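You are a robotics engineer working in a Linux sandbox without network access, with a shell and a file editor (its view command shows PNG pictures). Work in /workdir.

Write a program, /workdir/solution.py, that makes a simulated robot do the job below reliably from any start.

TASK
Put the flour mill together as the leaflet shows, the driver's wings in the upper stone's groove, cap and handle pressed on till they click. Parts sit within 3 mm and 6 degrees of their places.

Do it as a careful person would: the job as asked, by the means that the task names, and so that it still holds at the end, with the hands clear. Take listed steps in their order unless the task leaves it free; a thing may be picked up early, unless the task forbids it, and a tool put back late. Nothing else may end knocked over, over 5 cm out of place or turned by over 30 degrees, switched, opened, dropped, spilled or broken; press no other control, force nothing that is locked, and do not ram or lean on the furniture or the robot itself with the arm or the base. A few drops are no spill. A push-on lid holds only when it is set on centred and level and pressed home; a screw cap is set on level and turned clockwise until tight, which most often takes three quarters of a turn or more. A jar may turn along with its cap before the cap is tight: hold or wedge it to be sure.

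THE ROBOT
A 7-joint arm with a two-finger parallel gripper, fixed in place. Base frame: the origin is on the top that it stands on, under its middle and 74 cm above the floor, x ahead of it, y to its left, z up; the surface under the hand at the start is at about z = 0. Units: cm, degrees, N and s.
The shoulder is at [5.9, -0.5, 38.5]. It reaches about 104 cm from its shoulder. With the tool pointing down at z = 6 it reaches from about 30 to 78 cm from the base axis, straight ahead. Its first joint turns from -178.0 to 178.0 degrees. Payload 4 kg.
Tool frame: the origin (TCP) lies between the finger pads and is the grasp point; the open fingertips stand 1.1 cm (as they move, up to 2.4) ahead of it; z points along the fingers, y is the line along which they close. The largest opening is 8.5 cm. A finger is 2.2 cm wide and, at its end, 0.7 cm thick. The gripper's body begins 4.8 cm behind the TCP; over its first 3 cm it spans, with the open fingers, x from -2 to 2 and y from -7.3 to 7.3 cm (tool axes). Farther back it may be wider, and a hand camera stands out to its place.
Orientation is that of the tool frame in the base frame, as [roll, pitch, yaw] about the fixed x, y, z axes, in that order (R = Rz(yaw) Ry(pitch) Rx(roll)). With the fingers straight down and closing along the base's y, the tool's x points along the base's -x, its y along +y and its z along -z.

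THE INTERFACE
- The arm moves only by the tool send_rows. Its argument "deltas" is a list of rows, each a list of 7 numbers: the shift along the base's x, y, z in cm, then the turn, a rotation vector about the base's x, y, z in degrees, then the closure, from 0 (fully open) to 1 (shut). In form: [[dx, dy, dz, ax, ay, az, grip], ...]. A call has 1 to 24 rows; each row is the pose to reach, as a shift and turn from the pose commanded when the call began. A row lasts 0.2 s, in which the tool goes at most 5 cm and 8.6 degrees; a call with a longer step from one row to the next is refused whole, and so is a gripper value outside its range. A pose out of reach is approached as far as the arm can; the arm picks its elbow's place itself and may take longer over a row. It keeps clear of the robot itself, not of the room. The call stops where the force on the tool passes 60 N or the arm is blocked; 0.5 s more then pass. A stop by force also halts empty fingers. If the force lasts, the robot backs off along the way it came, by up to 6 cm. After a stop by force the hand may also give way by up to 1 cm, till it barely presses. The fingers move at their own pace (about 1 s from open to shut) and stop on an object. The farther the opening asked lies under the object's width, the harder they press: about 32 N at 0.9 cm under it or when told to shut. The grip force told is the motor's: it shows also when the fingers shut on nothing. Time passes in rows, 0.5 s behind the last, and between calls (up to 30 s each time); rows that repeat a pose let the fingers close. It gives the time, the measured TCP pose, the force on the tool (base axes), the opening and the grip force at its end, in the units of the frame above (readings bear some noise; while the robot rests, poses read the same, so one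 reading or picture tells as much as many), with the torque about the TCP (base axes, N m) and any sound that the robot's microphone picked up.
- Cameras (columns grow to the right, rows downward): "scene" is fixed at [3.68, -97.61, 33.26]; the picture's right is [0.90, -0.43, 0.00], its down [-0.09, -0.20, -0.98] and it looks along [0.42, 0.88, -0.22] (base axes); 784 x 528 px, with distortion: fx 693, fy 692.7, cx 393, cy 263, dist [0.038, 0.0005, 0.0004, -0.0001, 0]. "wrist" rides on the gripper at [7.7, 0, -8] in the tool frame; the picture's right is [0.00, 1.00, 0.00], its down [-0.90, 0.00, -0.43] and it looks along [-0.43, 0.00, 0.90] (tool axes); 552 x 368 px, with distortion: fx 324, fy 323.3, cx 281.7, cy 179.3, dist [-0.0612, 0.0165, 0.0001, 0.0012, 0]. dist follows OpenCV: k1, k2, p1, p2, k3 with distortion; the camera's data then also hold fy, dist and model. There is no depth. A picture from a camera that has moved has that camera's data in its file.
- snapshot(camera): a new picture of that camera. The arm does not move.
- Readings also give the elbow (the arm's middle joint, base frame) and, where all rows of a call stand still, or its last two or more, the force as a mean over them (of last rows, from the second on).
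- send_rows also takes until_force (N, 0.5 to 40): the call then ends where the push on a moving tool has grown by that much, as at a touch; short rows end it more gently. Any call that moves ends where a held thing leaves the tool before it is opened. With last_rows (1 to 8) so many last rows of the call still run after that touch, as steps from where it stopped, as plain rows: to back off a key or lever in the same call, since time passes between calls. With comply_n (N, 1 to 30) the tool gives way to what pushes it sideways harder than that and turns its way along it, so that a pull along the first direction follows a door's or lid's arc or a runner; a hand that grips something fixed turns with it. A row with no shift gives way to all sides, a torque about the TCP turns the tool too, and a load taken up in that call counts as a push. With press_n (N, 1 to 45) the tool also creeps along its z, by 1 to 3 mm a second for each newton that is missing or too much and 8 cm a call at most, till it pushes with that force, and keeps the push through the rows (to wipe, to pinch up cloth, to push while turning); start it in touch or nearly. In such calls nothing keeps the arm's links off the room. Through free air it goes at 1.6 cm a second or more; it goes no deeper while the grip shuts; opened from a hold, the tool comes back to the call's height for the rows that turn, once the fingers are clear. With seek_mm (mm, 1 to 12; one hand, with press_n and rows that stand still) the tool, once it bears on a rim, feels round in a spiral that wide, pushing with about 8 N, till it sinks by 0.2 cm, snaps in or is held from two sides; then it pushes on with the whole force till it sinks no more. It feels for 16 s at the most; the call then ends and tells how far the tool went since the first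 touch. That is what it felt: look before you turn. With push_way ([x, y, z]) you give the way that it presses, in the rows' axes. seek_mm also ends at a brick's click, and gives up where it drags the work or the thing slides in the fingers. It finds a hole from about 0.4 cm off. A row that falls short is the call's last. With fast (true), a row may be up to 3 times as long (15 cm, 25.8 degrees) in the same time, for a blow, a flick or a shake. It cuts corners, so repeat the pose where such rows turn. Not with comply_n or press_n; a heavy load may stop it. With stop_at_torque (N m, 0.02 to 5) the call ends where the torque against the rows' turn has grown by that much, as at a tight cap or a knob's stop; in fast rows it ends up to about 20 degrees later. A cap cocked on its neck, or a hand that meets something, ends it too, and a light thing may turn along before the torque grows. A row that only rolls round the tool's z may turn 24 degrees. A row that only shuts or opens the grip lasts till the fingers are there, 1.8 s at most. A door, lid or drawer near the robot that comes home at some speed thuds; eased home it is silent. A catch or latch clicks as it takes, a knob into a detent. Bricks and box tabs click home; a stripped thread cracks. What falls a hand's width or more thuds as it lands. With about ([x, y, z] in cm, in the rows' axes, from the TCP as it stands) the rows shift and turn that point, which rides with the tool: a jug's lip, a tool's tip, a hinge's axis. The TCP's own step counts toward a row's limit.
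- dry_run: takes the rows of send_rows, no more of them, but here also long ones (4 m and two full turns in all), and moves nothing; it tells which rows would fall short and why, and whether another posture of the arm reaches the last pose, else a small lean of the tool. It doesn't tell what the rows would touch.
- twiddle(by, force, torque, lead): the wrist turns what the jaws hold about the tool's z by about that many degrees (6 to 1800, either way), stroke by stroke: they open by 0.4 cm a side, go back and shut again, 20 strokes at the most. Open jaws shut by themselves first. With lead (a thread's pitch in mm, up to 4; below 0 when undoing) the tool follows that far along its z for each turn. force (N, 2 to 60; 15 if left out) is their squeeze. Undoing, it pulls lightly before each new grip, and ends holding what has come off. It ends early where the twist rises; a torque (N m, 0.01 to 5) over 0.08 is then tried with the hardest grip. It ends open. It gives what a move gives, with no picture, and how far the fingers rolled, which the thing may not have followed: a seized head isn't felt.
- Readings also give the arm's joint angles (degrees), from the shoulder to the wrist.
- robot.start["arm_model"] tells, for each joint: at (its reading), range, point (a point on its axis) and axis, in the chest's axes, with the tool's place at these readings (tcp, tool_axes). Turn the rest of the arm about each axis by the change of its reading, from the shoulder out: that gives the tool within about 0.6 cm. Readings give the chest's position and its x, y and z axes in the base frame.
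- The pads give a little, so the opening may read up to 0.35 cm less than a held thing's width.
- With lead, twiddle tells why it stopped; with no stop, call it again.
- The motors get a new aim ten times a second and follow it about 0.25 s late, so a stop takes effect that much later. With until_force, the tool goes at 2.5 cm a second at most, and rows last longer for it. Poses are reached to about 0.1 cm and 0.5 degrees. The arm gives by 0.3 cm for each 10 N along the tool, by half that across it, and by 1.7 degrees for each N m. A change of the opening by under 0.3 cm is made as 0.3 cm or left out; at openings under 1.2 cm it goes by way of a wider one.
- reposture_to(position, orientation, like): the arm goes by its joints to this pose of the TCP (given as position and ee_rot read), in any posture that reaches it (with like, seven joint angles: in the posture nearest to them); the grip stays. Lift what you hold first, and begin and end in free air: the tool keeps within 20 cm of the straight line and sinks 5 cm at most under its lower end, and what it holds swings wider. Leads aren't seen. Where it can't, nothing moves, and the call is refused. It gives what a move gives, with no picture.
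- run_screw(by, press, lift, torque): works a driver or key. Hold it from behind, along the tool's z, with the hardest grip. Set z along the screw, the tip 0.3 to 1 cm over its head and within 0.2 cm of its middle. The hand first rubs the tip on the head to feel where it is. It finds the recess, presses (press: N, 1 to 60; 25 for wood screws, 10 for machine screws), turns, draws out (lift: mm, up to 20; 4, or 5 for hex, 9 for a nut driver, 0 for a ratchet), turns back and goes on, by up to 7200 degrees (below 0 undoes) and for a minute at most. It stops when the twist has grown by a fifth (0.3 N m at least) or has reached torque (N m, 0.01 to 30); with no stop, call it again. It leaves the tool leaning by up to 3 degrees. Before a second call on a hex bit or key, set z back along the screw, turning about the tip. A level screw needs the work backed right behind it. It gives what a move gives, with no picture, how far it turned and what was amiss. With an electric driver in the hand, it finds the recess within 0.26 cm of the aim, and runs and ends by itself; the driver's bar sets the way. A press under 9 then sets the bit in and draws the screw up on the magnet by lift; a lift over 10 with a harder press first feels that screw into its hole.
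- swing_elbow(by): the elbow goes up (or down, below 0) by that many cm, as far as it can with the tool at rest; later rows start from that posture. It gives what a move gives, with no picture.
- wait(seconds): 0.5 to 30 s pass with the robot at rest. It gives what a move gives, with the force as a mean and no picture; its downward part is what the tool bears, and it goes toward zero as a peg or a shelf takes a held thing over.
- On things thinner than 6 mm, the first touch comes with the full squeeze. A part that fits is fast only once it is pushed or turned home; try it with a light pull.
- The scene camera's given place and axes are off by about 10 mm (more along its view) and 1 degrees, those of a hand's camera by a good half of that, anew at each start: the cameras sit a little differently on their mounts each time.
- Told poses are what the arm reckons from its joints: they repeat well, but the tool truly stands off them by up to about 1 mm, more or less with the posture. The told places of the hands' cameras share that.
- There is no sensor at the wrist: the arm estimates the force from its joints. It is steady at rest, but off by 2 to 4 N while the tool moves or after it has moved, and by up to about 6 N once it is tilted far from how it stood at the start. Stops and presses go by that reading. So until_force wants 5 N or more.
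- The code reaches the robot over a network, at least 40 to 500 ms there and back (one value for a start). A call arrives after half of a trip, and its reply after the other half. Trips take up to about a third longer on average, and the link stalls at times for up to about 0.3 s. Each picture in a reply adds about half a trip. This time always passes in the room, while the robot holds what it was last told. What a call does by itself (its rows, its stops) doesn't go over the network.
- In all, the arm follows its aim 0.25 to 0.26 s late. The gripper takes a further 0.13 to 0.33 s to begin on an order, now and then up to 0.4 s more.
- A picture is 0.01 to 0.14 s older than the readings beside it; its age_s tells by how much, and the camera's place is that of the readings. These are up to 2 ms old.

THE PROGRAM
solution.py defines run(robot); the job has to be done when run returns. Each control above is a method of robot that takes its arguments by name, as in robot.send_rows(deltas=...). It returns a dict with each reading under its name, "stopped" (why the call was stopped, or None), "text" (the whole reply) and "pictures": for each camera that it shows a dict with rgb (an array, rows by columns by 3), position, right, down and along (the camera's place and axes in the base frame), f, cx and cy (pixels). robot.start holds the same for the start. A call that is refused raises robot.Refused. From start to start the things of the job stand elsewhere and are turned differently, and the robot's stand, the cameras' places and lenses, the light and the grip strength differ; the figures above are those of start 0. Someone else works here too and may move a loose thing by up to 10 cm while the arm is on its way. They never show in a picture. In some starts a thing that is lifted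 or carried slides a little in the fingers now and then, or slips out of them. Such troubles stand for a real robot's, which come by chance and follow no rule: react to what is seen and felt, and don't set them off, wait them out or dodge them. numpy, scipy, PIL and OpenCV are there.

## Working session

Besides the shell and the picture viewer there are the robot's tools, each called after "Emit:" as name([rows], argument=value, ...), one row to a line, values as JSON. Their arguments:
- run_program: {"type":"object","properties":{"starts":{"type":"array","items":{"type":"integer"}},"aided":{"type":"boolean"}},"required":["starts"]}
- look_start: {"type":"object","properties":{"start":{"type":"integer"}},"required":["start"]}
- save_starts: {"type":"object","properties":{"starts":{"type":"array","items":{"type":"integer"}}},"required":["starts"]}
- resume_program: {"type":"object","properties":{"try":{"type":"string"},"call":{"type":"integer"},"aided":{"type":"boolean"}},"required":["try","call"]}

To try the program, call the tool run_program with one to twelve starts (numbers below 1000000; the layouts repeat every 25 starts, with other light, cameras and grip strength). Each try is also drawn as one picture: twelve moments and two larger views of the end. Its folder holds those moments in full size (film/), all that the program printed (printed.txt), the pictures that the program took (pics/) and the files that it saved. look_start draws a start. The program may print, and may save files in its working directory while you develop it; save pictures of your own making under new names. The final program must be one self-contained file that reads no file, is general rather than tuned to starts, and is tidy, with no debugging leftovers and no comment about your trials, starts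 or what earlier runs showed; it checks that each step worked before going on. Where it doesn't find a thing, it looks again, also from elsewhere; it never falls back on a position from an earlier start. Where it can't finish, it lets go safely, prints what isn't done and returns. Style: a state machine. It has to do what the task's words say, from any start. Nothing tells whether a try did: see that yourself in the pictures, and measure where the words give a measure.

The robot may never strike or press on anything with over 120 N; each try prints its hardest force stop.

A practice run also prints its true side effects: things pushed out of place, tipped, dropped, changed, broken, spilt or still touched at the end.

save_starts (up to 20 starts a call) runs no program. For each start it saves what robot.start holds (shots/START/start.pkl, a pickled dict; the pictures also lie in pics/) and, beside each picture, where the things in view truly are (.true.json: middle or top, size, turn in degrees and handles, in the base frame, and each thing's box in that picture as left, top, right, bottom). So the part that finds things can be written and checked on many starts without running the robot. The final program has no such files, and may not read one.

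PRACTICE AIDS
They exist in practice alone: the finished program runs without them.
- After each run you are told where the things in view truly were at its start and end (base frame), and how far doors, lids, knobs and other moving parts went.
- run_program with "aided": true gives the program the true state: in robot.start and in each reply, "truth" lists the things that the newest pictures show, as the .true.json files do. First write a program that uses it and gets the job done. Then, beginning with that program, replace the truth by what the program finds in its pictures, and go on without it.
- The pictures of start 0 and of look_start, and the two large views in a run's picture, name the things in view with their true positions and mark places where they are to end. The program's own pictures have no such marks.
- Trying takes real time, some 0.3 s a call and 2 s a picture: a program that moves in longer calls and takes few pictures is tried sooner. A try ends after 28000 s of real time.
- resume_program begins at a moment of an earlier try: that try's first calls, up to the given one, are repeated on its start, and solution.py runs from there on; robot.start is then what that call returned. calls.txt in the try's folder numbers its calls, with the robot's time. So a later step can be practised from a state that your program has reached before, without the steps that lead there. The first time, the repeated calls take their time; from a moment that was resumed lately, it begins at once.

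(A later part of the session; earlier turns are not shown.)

View /workdir/tmp/m.png

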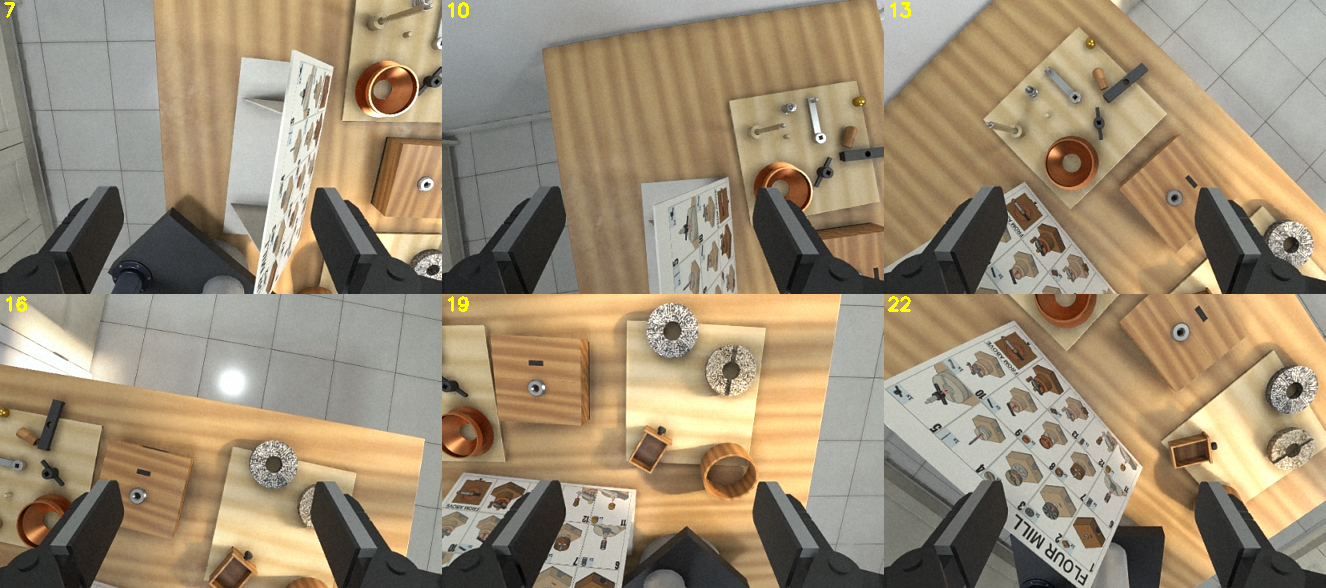

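```bash
cd /workdir && f(){ sed 's/  */ /g; s/\[ /[/g; s/ \]/]/g; s/ q=\[[^]]*\]//; s/the commanded pose.*//'; }; echo == 13; awk '/== locate hopper/{f=1} f' runs/033_start13/log.txt | grep -v '^  \[\|^go\|^== [acipr][alhneic]' | f | cut -c1-150 | sed -n 1,45p; echo == 18;  L=$(grep -n "setback carry" runs/033_start18/log.txt | head -1 | cut -d: -f1); sed -n "$((L-22)),$((L+2))p" runs/033_start18/log.txt | grep -v '\[time\|snap$\|wait sec' | f | cut -c1-200; echo == 19;  L=$(grep -n "setback carry" runs/033_start19/log.txt | head -1 | cut -d: -f1); sed -n "$((L-8)),$((L+80))p" runs/033_start19/log.txt | grep -v '\[time\|snap$\|wait sec\|w=8.5\|^go' | f | cut -c1-200
```

```text
== 13
== locate hopper
measure bar 0.59 at [73.69 3.06 1.89] yaw 44.8 tilt 0.0
plan 2.45 [2.5 0. 2.95] 0.0 [3.97 69.63 3.99 0. 0. 40.84] 4.2 0.51 [-3.84 49.45 17.88 0.01 -0.02 50.59] 3.0 False
before pick [0.26] [0.01 0.02 -0. -0.02 0.01 -0.03]
gripped 2.2 2.2 [-0.08 0.06 -0.03]
held 0.26 [0.02 -0.02 -0.21 -0.02 0.18 0.44] at [53.68 -4.89 23.59] yaw 49.3 tilt 0.1
held 0.29 [0.03 0.01 0.06 -0.09 0.3 0.02] at [53.7 -4.79 21.89] yaw 49.3 tilt 0.3
guide [0.] [0. -0. 0. 0. -0. -0.] at [53.75 -5. 11.8] yaw 138.9 tilt 1.3
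 descend False 0.38 [0. 0. 0. 0. 0. 0.] [-0.1 -1.4 0.1] 0
held 0.23 [-0.01 -0.03 0.04 0.08 0.11 0.67] at [53.75 -5.11 16.2] yaw 47.5 tilt 0.4
 descend False 0.41 [-0.04 0.04 -0. 0. 0. 0.5] [-0.5 -0.8 0.2] 0
 descend False 0.42 [0.01 -0.08 -0. -0. -0. -1.] [0.4 0. -1.7] 0
 descend False 0.44 [0.06 0.08 0. 0. 0. 0.] [-0.5 0.7 -1.2] 0
 descend False 0.44 [-0.12 -0.02 -0. 0. 0. 2.] [-1.4 1.1 -1.8] 0
 descend False 0.43 [0.11 -0.07 0. -0. -0. -2.5] [1.1 -0.6 -2.1] 0
 descend False 0.4 [-0.04 0.14 0. 0. 0. 0.] [0. -0.7 0.7] 0
 descend False 0.44 [-0.07 -0.14 -0. 0. 0. 3.5] [0.9 0.3 -1.5] 0
 descend False 0.42 [0.16 0.06 0. -0. -0. -4.] [0.8 2. -0.8] 0
held 0.23 [-0.02 0.01 -0. -0.15 0.27 -0.77] at [53.79 -4.94 16.21] yaw 42.1 tilt 0.3
 descend False 0.42 [-0.17 0.07 -0. 0. 0. 0.] [-0.2 -0.4 -0.1] 0
 descend False 0.44 [0.08 -0.17 0. 0. 0. 5.] [0.3 -1.6 -0.4] 0
 descend False 0.42 [0.06 0.19 0. -0. -0. -5.] [1.3 1.3 0.4] 0
 descend False 0.44 [-0.18 -0.1 -0. 0. 0. 0.] [1.3 0.2 -0.8] 0
 descend False 0.41 [0.21 -0.05 0. 0. 0. 5.] [0.4 1.4 -0.1] 0
 descend False 0.42 [-0.13 0.18 -0. -0. -0. -5.] [2.2 0.7 -0.9] 0
 descend False 0.41 [-0.03 -0.23 -0. 0. 0. 0.] [0.1 -0.8 -1.8] 0
 descend False 0.43 [0.18 0.15 0. 0. 0. 5.] [0.7 0.7 -1.4] 0
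held 0.21 [-0.01 0. -0.01 -0.18 0.15 -0.18] at [53.88 -4.92 16.22] yaw 51.2 tilt 0.3
 descend False 0.42 [-0.25 0.01 -0. -0. -0. -5.] [1.9 -1.3 -0.8] 0
 descend False 0.4 [0.18 -0.18 0. 0. 0. 0.] [0.7 -0.7 -0.8] 0
 descend False 0.4 [-0.01 0.26 0. 0. 0. 5.] [1.1 0.2 -1.4] 0
 descend False 0.42 [-0.17 -0.21 -0. -0. -0. -5.] [1.6 -1.2 -2.6] 0
 descend False 0.42 [0.27 0.04 0. 0. 0. 0.] [1. -0.2 -0.7] 0
 descend False 0.41 [-0.23 0.16 -0. 0. 0. 5.] [0.1 1. -0.4] 0
 descend False 0.43 [0.06 -0.28 -0. -0. -0. -5.] [2.2 -1.9 -1.4] 0
mill [0.42] at [54.53 -5.97 3.53] yaw 46.8 tilt 0.0
spindle [0.08 -0.15 3.97 -0.51 0.52 90.67] at [53.71 -5.1 11.8] yaw 137.5 tilt 0.7
check 0.15 [0.86 5.36] at [54.3 -4.77 21.02] yaw 48.0 tilt 1.5
seek bar 0.57 at [64.26 8.25 1.76] yaw 52.3 tilt 178.1
measure bar 0.57 at [64.2 8.23 1.82] yaw 52.4 tilt 177.1
== make_room bar
measure crank 0.51 at [75.55 16.06 2.49] yaw 50.0 tilt 0.0
before pick [0.47] [0.01 0.03 0.01 0.01 0.04 -0.03]
gripped 2.4 2.34 [0.01 0.03 0.02]
held 0.37 [0.03 -0.03 0. -1.72 -2.31 0.29] at [32.98 -33.05 5.52] yaw 135.4 tilt 2.9
== 18
== plan cap
plan 3.2 [-1.03 0. 3.18] 0.51 [50.63 58.15 3.2 -9.97 24.86 21.26] 4.18 0.56 [10.53 47.01 21.38 24.97 -16.67 -123.7] 4.18 False
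== pick cap
go [50.65 58.14 8.2 -9.96 24.87 21.24] over 8.2 1
 [557] 14x[-0.04,0.37,-0.36,-6.61,6.47,52.04,0.0] p=[42.88,44.2,8.9] F=[-1.6,3.5,-0.1] w=8.51 
 [558] 14x[-0.04,0.37,-0.36,-4.19,14.03,50.78,0.0] p=[42.9,44.6,8.55] F=[-1.3,2.3,1.2] w=8.51 
 [559] 14x[-0.05,0.37,-0.36,-1.93,21.33,48.3,0.0] p=[42.82,45.04,8.2] F=[-1.0,2.3,-0.3] w=8.51 
 [560] 3x[0.0,0.0,0.0,0.0,0.0,0.0,0.51] p=[42.82,44.97,8.22] F=[-1.4,2.3,0.7] w=4.25 ['mean force: [-1.37,2.19,0.36]']
before pick [0.63] [-0.06 0.01 -0.01 -0.01 -0. -0.01]
 [563] 3x[-0.03,0.0,-2.02,0.01,-0.09,-0.01,0.51] until_force=12 p=[42.84,44.95,6.16] F=[-1.1,2.2,1.7] w=4.25 
 [564] 11x[0.01,-0.0,-3.0,0.0,0.0,0.0,0.51] until_force=9 p=[42.81,45.0,3.19] F=[-2.8,2.3,1.8] w=4.25 
 [565] 3x[0.0,0.0,0.0,0.0,0.0,0.0,1.0] p=[42.81,45.01,3.19] F=[-2.9,2.4,1.9] w=2.18 ['mean force: [-2.8,2.35,1.8]']
gripped 2.18 2.18 [-0.03 0.03 0.01]
 [566] 10x[-0.03,0.01,6.0,0.0,0.0,0.0,1.0] p=[42.78,45.02,9.15] F=[-0.7,1.6,-0.1] w=2.18 
== carry cap
go [10.72 47.24 26.07 25.87 -15.23 -120.46] over 26.07 1
 [567] 18x[6.5,-11.9,5.63,8.56,-14.19,-59.42,1.0] p=[46.59,38.83,12.18] F=[-2.1,2.1,1.3] w=0.0 stopped in row 10: the held thing left the tool; 
!! setback carry stopped on the way: stopped in row 10: the held thing left the tool; 
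== recover cap
== 19
 [194] 10x[0.0,-0.0,-3.0,0.0,0.0,0.0,0.66] until_force=9 p=[60.52,26.42,13.95] F=[1.0,0.5,1.4] w=2.91 
 [195] 3x[0.0,0.0,0.0,0.0,0.0,0.0,1.0] p=[60.5,26.44,13.94] F=[0.6,1.0,1.2] w=0.93 ['mean force: [0.78,0.73,1.18]']
gripped 0.93 0.87 [0.04 -0.05 -0.02]
 [196] 10x[-0.01,0.01,6.0,0.0,0.0,0.0,1.0] p=[60.57,26.41,19.97] F=[1.5,-0.5,-1.7] w=0.93 
== carry spindle
 [197] 24x[-15.44,-33.17,6.97,-0.12,0.14,-1.21,1.0] p=[53.98,4.11,24.14] F=[0.5,0.8,0.7] w=0.0 stopped in row 14: the held thing left the tool; 
!! setback carry stopped on the way: stopped in row 14: the held thing left the tool; 
== recover spindle
 [198] 3x[0.0,0.0,0.0,0.0,0.0,0.0,0.8] p=[54.0,4.03,24.13] F=[0.5,1.0,1.1] w=1.66 ['mean force: [0.52,0.96,1.15]']
 [199] 8x[-0.01,0.01,6.0,0.0,0.0,0.0,0.8] until_force=15 p=[53.94,4.09,30.16] F=[-0.1,-0.6,-1.3] w=1.66 
== locate spindle
measure spindle 0.2 at [54.15 4.19 7.79] yaw 74.1 tilt 1.0
seek spindle 0.35 at [51.75 -3.69 7.48] yaw 153.4 tilt 109.9
measure spindle 0.35 at [52.58 -1.34 6.3] yaw -21.0 tilt 74.0
seek spindle 0.28 at [54.9 5.22 8.81] yaw 69.5 tilt 1.5
measure spindle 0.12 at [54.84 5.27 8.85] yaw 115.8 tilt 1.2
seek spindle 0.19 at [45.17 -2.31 17.69] yaw 65.5 tilt 25.5
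```

View /workdir/runs/033_start13/film.png

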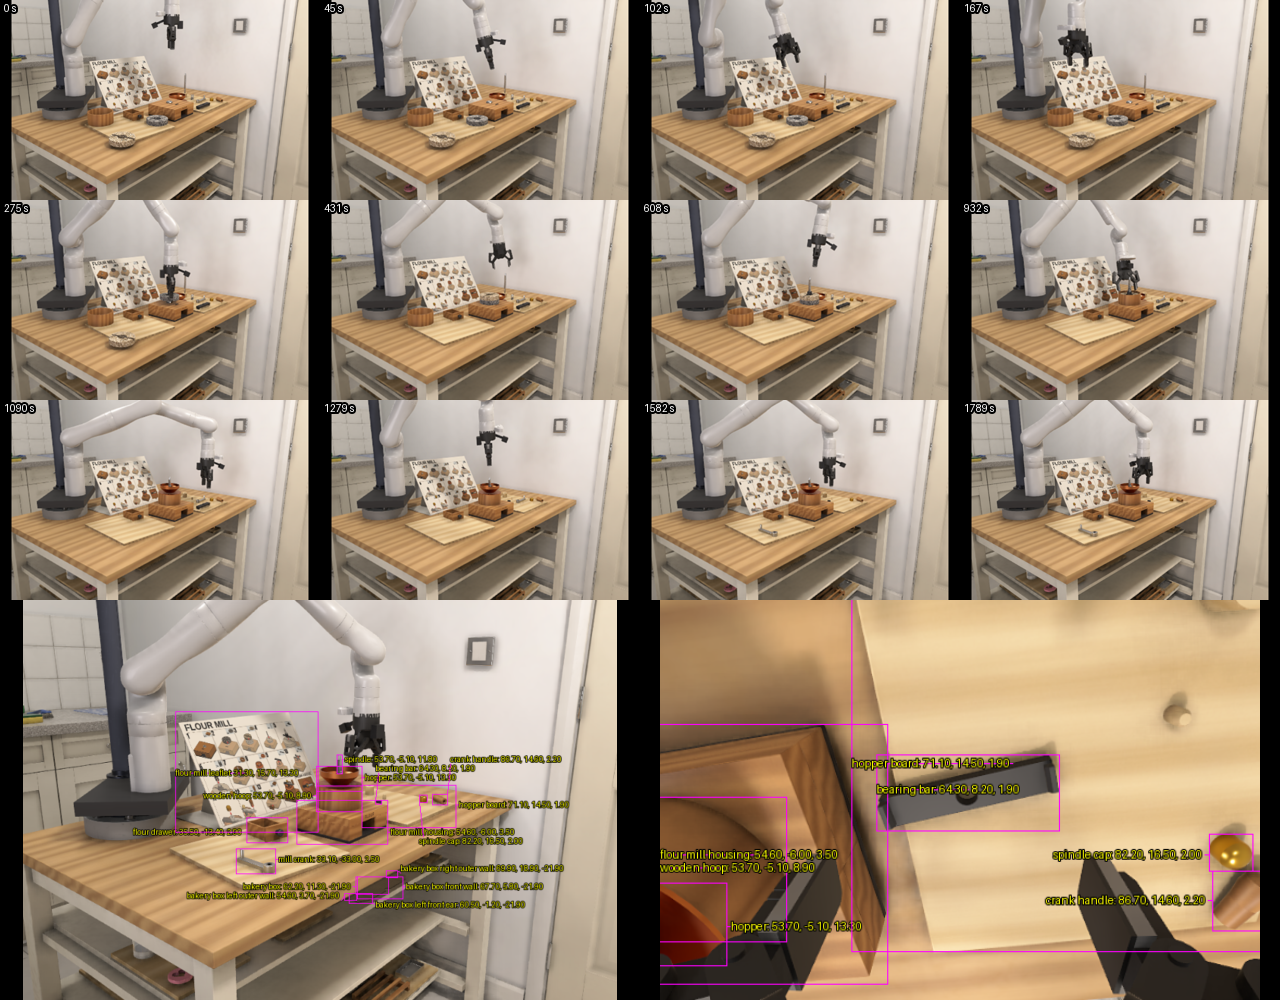

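View /workdir/runs/033_start19/film.png

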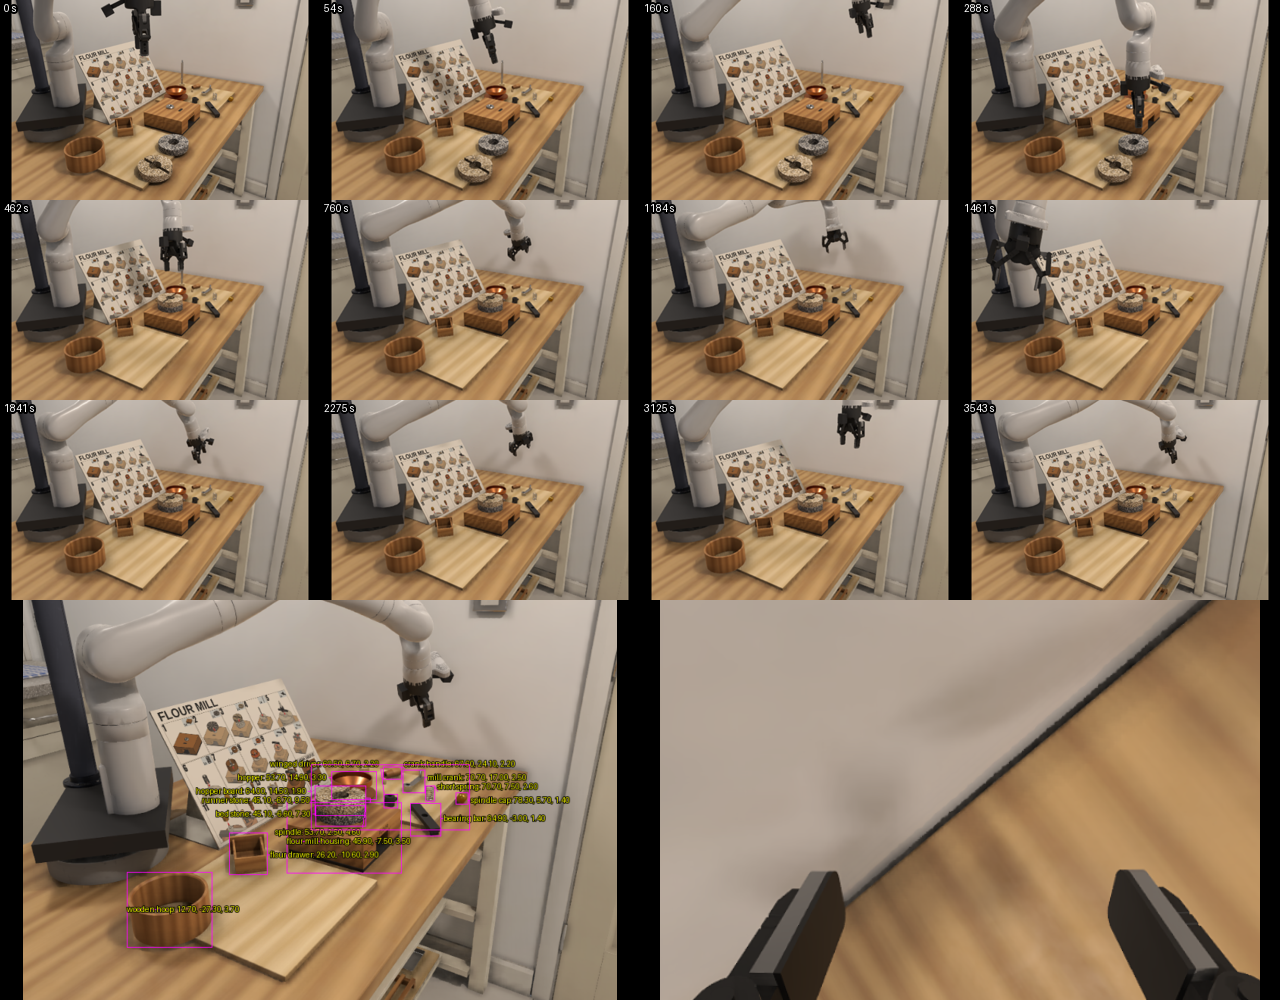

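```bash
cd /workdir && f(){ sed 's/  */ /g; s/\[ /[/g; s/ \]/]/g; s/ q=\[[^]]*\]//; s/the force on the tool changed.*//'; }; awk '/== insert bar/{f=1} f' runs/033_start13/log.txt | grep -v '\[time\|snap$\|wait sec' | f | cut -c1-160 | awk '/== release/{p=1} p||NR<4' | head -14;  awk '/== insert bar/{f=1} f' runs/033_start13/log.txt | grep -B8 '== release bar' | f | cut -c1-160 | head -9; ls runs/033_start13/o0[45]* | tr '\n' ' ' | sed 's,runs/033_start13/,,g'; grep -h -A4 '== insert bar' runs/03[13]*/log.txt | grep descend | awk '{print $3}' | tr '\n' ' '; echo; grep -h '^inspect bar\|^inspect hopper' runs/033*/log.txt | head -20 | cut -c1-80
```

```text
== insert bar
 [496] 24x[0.03,-0.14,-3.36,0.0,0.0,-1.09,1.0] until_force=7.0 p=[55.47,-3.0,19.94] F=[1.5,-1.2,-0.6] w=2.2 
 [497] 22x[0.03,-0.14,-3.04,0.0,0.0,-1.07,1.0] until_force=7.0 p=[55.55,-3.11,18.39] F=[-0.1,-1.4,0.1] w=2.2 stopped in row 16: 
== release bar
 [575] 3x[0.0,0.0,0.0,0.0,-0.0,-0.0,0.65] p=[55.64,-2.88,18.71] F=[1.9,-1.3,-0.1] w=3.04 ['mean force: [1.92,-1.47,-0.09]','heard: thud']
 [576] 8x[-0.05,0.05,5.7,0.0,-0.0,-0.0,0.65] p=[55.56,-2.84,24.46] F=[-2.0,0.4,-0.2] w=3.04 
 [577] 3x[0.0,0.0,0.0,0.0,-0.0,-0.0,0.0] p=[55.56,-2.84,24.43] F=[-2.1,0.5,-0.1] w=8.53 ['mean force: [-2.1,0.51,-0.1]']
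== check bar
go [-5.6 52.25 27.92 0.08 15. -0.32] over 27.92 1
 [578] 16x[2.49,-2.24,3.47,-5.26,15.7,-52.21,0.0] p=[58.07,-5.07,27.93] F=[0.5,-0.3,-2.2] w=8.53 
go [-10.55 49.12 28.01 14.95 1.21 -55.37] over 28.01 1
 [581] 19x[-3.7,-3.92,0.06,5.01,-6.09,-61.02,0.0] p=[54.4,-9.0,27.96] F=[2.1,1.9,0.3] w=8.53 
go [-4.42 44.15 28.05 -0.39 -14.99 118.5] over 28.05 1
 [584] 16x[-1.35,1.96,0.02,-8.87,-16.25,58.1,0.0] p=[53.02,-7.06,27.97] F=[0.5,-1.2,0.8] w=8.53 
 [569] 13x[0.0,0.0,-1.77,-0.0,0.0,0.0,1.0] until_force=7.0 p=[55.12,-2.79,18.38] F=[0.1,1.0,-0.4] w=2.2 stopped in row 6: 
 descend False 0.41 [-0.23 0.16 -0. 0. 0. 5.] [0.1 1. -0.4] 0
 [570] 1x[-0.0,-0.0,0.35,0.0,-0.0,-0.0,1.0] p=[55.12,-2.8,18.75] F=[0.3,0.7,-1.3] w=2.2 
 [571] 9x[0.62,-0.74,-0.0,-0.0,-0.0,-10.0,1.0] p=[55.69,-3.5,18.64] F=[1.8,-1.7,-1.4] w=2.2 
 [572] 13x[0.0,0.0,-1.76,0.0,-0.0,-0.0,1.0] until_force=7.0 p=[55.68,-3.54,18.39] F=[2.2,-1.9,-1.4] w=2.2 stopped in row 6: 
 descend False 0.43 [0.06 -0.28 -0. -0. -0. -5.] [2.2 -1.9 -1.4] 0
 [573] 1x[-0.0,-0.0,0.35,-0.0,-0.0,-0.0,1.0] p=[55.69,-3.55,18.7] F=[0.7,-1.1,-1.6] w=2.2 
 [574] 5x[-0.07,0.69,0.01,-0.0,0.0,5.0,1.0] p=[55.64,-2.88,18.72] F=[1.9,-1.7,-0.6] w=2.2 
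== release bar
o0418_check_0.jpg o0418_check_1.jpg o0418_check_2.jpg o0432_measure_hopper_0.jpg o0432_measure_hopper_1.jpg o0432_measure_hopper_2.jpg o0436_pick_0.jpg o0445_held_0.jpg o0448_guide_0.jpg o0448_held_0.jpg o0466_check_0.jpg o0466_check_1.jpg o0466_check_2.jpg o0478_measure_bar_0.jpg o0478_measure_bar_1.jpg o0478_measure_bar_2.jpg o0483_pick_0.jpg o0491_held_0.jpg o0494_guide_0.jpg o0494_held_0.jpg o0499_held_0.jpg o0525_held_0.jpg o0551_held_0.jpg o0588_check_0.jpg o0588_check_1.jpg o0588_check_2.jpg -0.0 0.03 -0.03 0.09 0.02 -0.03 -0.01 0.05 0.03 0.05 0.11 0.38 0.03 -0.0 0.07 0.16 0.04 -0.02 0.07 0.02 
inspect hopper [0.58] [0.12 0.08] at [54.84  5.4  13.4 ] yaw -117.3 tilt 0.2
inspect bar [0.54] [0.14 0.1 ] at [54.88  5.32 15.87] yaw 137.1 tilt 0.3
inspect hopper [0.58] [0.06 0.1 ] at [ 50.44 -10.48  13.4 ] yaw -132.0 tilt 0.3
inspect bar [0.55] [0.2 0.1] at [ 50.39 -10.28  15.87] yaw -132.9 tilt 0.3
inspect hopper [0.58] [0.18 0.06] at [53.12  2.09 13.4 ] yaw 45.5 tilt 0.1
inspect bar [0.5] [0.18 0.11] at [53.17  1.98 15.86] yaw 135.1 tilt 0.5
inspect hopper [0.57] [0.18 0.1 ] at [53.11  2.07 13.43] yaw 45.8 tilt 0.2
inspect bar [0.5] [0.2  0.14] at [53.17  1.96 15.88] yaw 135.1 tilt 0.9
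inspect hopper [0.57] [0.17 0.06] at [53.13  2.05 13.41] yaw 45.9 tilt 0.1
inspect bar [0.51] [0.19 0.13] at [53.18  1.94 15.87] yaw 135.2 tilt 1.0
inspect hopper [0.54] [0.2  0.04] at [45.34  8.74 13.36] yaw 117.9 tilt 0.1
inspect bar [0.52] [0.3 0.1] at [45.36  8.79 15.83] yaw 146.8 tilt 0.5
inspect hopper [0.53] [0.22 0.04] at [45.34  8.76 13.36] yaw 118.4 tilt 0.0
inspect bar [0.54] [0.18 0.13] at [45.33  8.63 15.86] yaw -33.7 tilt 0.5
inspect hopper [0.53] [0.21 0.06] at [45.35  8.75 13.36] yaw 118.8 tilt 0.2
inspect bar [0.51] [0.14 0.14] at [45.35  8.61 15.85] yaw -33.6 tilt 0.6
inspect hopper [0.57] [0.26 0.08] at [51.41  9.36 13.4 ] yaw -53.8 tilt 0.2
inspect bar [0.52] [0.32 0.12] at [51.48  9.41 15.86] yaw 126.2 tilt 0.5
inspect hopper [0.58] [0.19 0.08] at [51.4   9.27 13.41] yaw -53.4 tilt 0.2
inspect bar [0.55] [0.09 0.16] at [51.5   9.23 15.88] yaw -53.1 tilt 0.7
```

```bash
cd /workdir && ls && wc -l src/*.py && ls runs | tail -30
```

```text
dev
pics
runs
shots
solution.py
src
start0
tmp
   104 src/a_math.py
    90 src/b_shape.py
   177 src/c_parts.py
   218 src/d_view.py
    60 src/e_fit.py
   126 src/f_kin.py
   228 src/g_find.py
    69 src/h_world.py
   213 src/i_plan.py
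    98 src/j_arm.py
   240 src/k_eyes.py
   576 src/n_job.py
  2199 total
030_start5
030_start6
030_start7
030_start8
030_start9
031_start0
031_start1
031_start11
031_start12
031_start2
031_start3
031_start4
031_start5
031_start6
031_start7
031_start8
031_start9
032_start0
033_start13
033_start14
033_start15
033_start16
033_start17
033_start18
033_start19
033_start20
033_start21
033_start22
033_start23
033_start24
```

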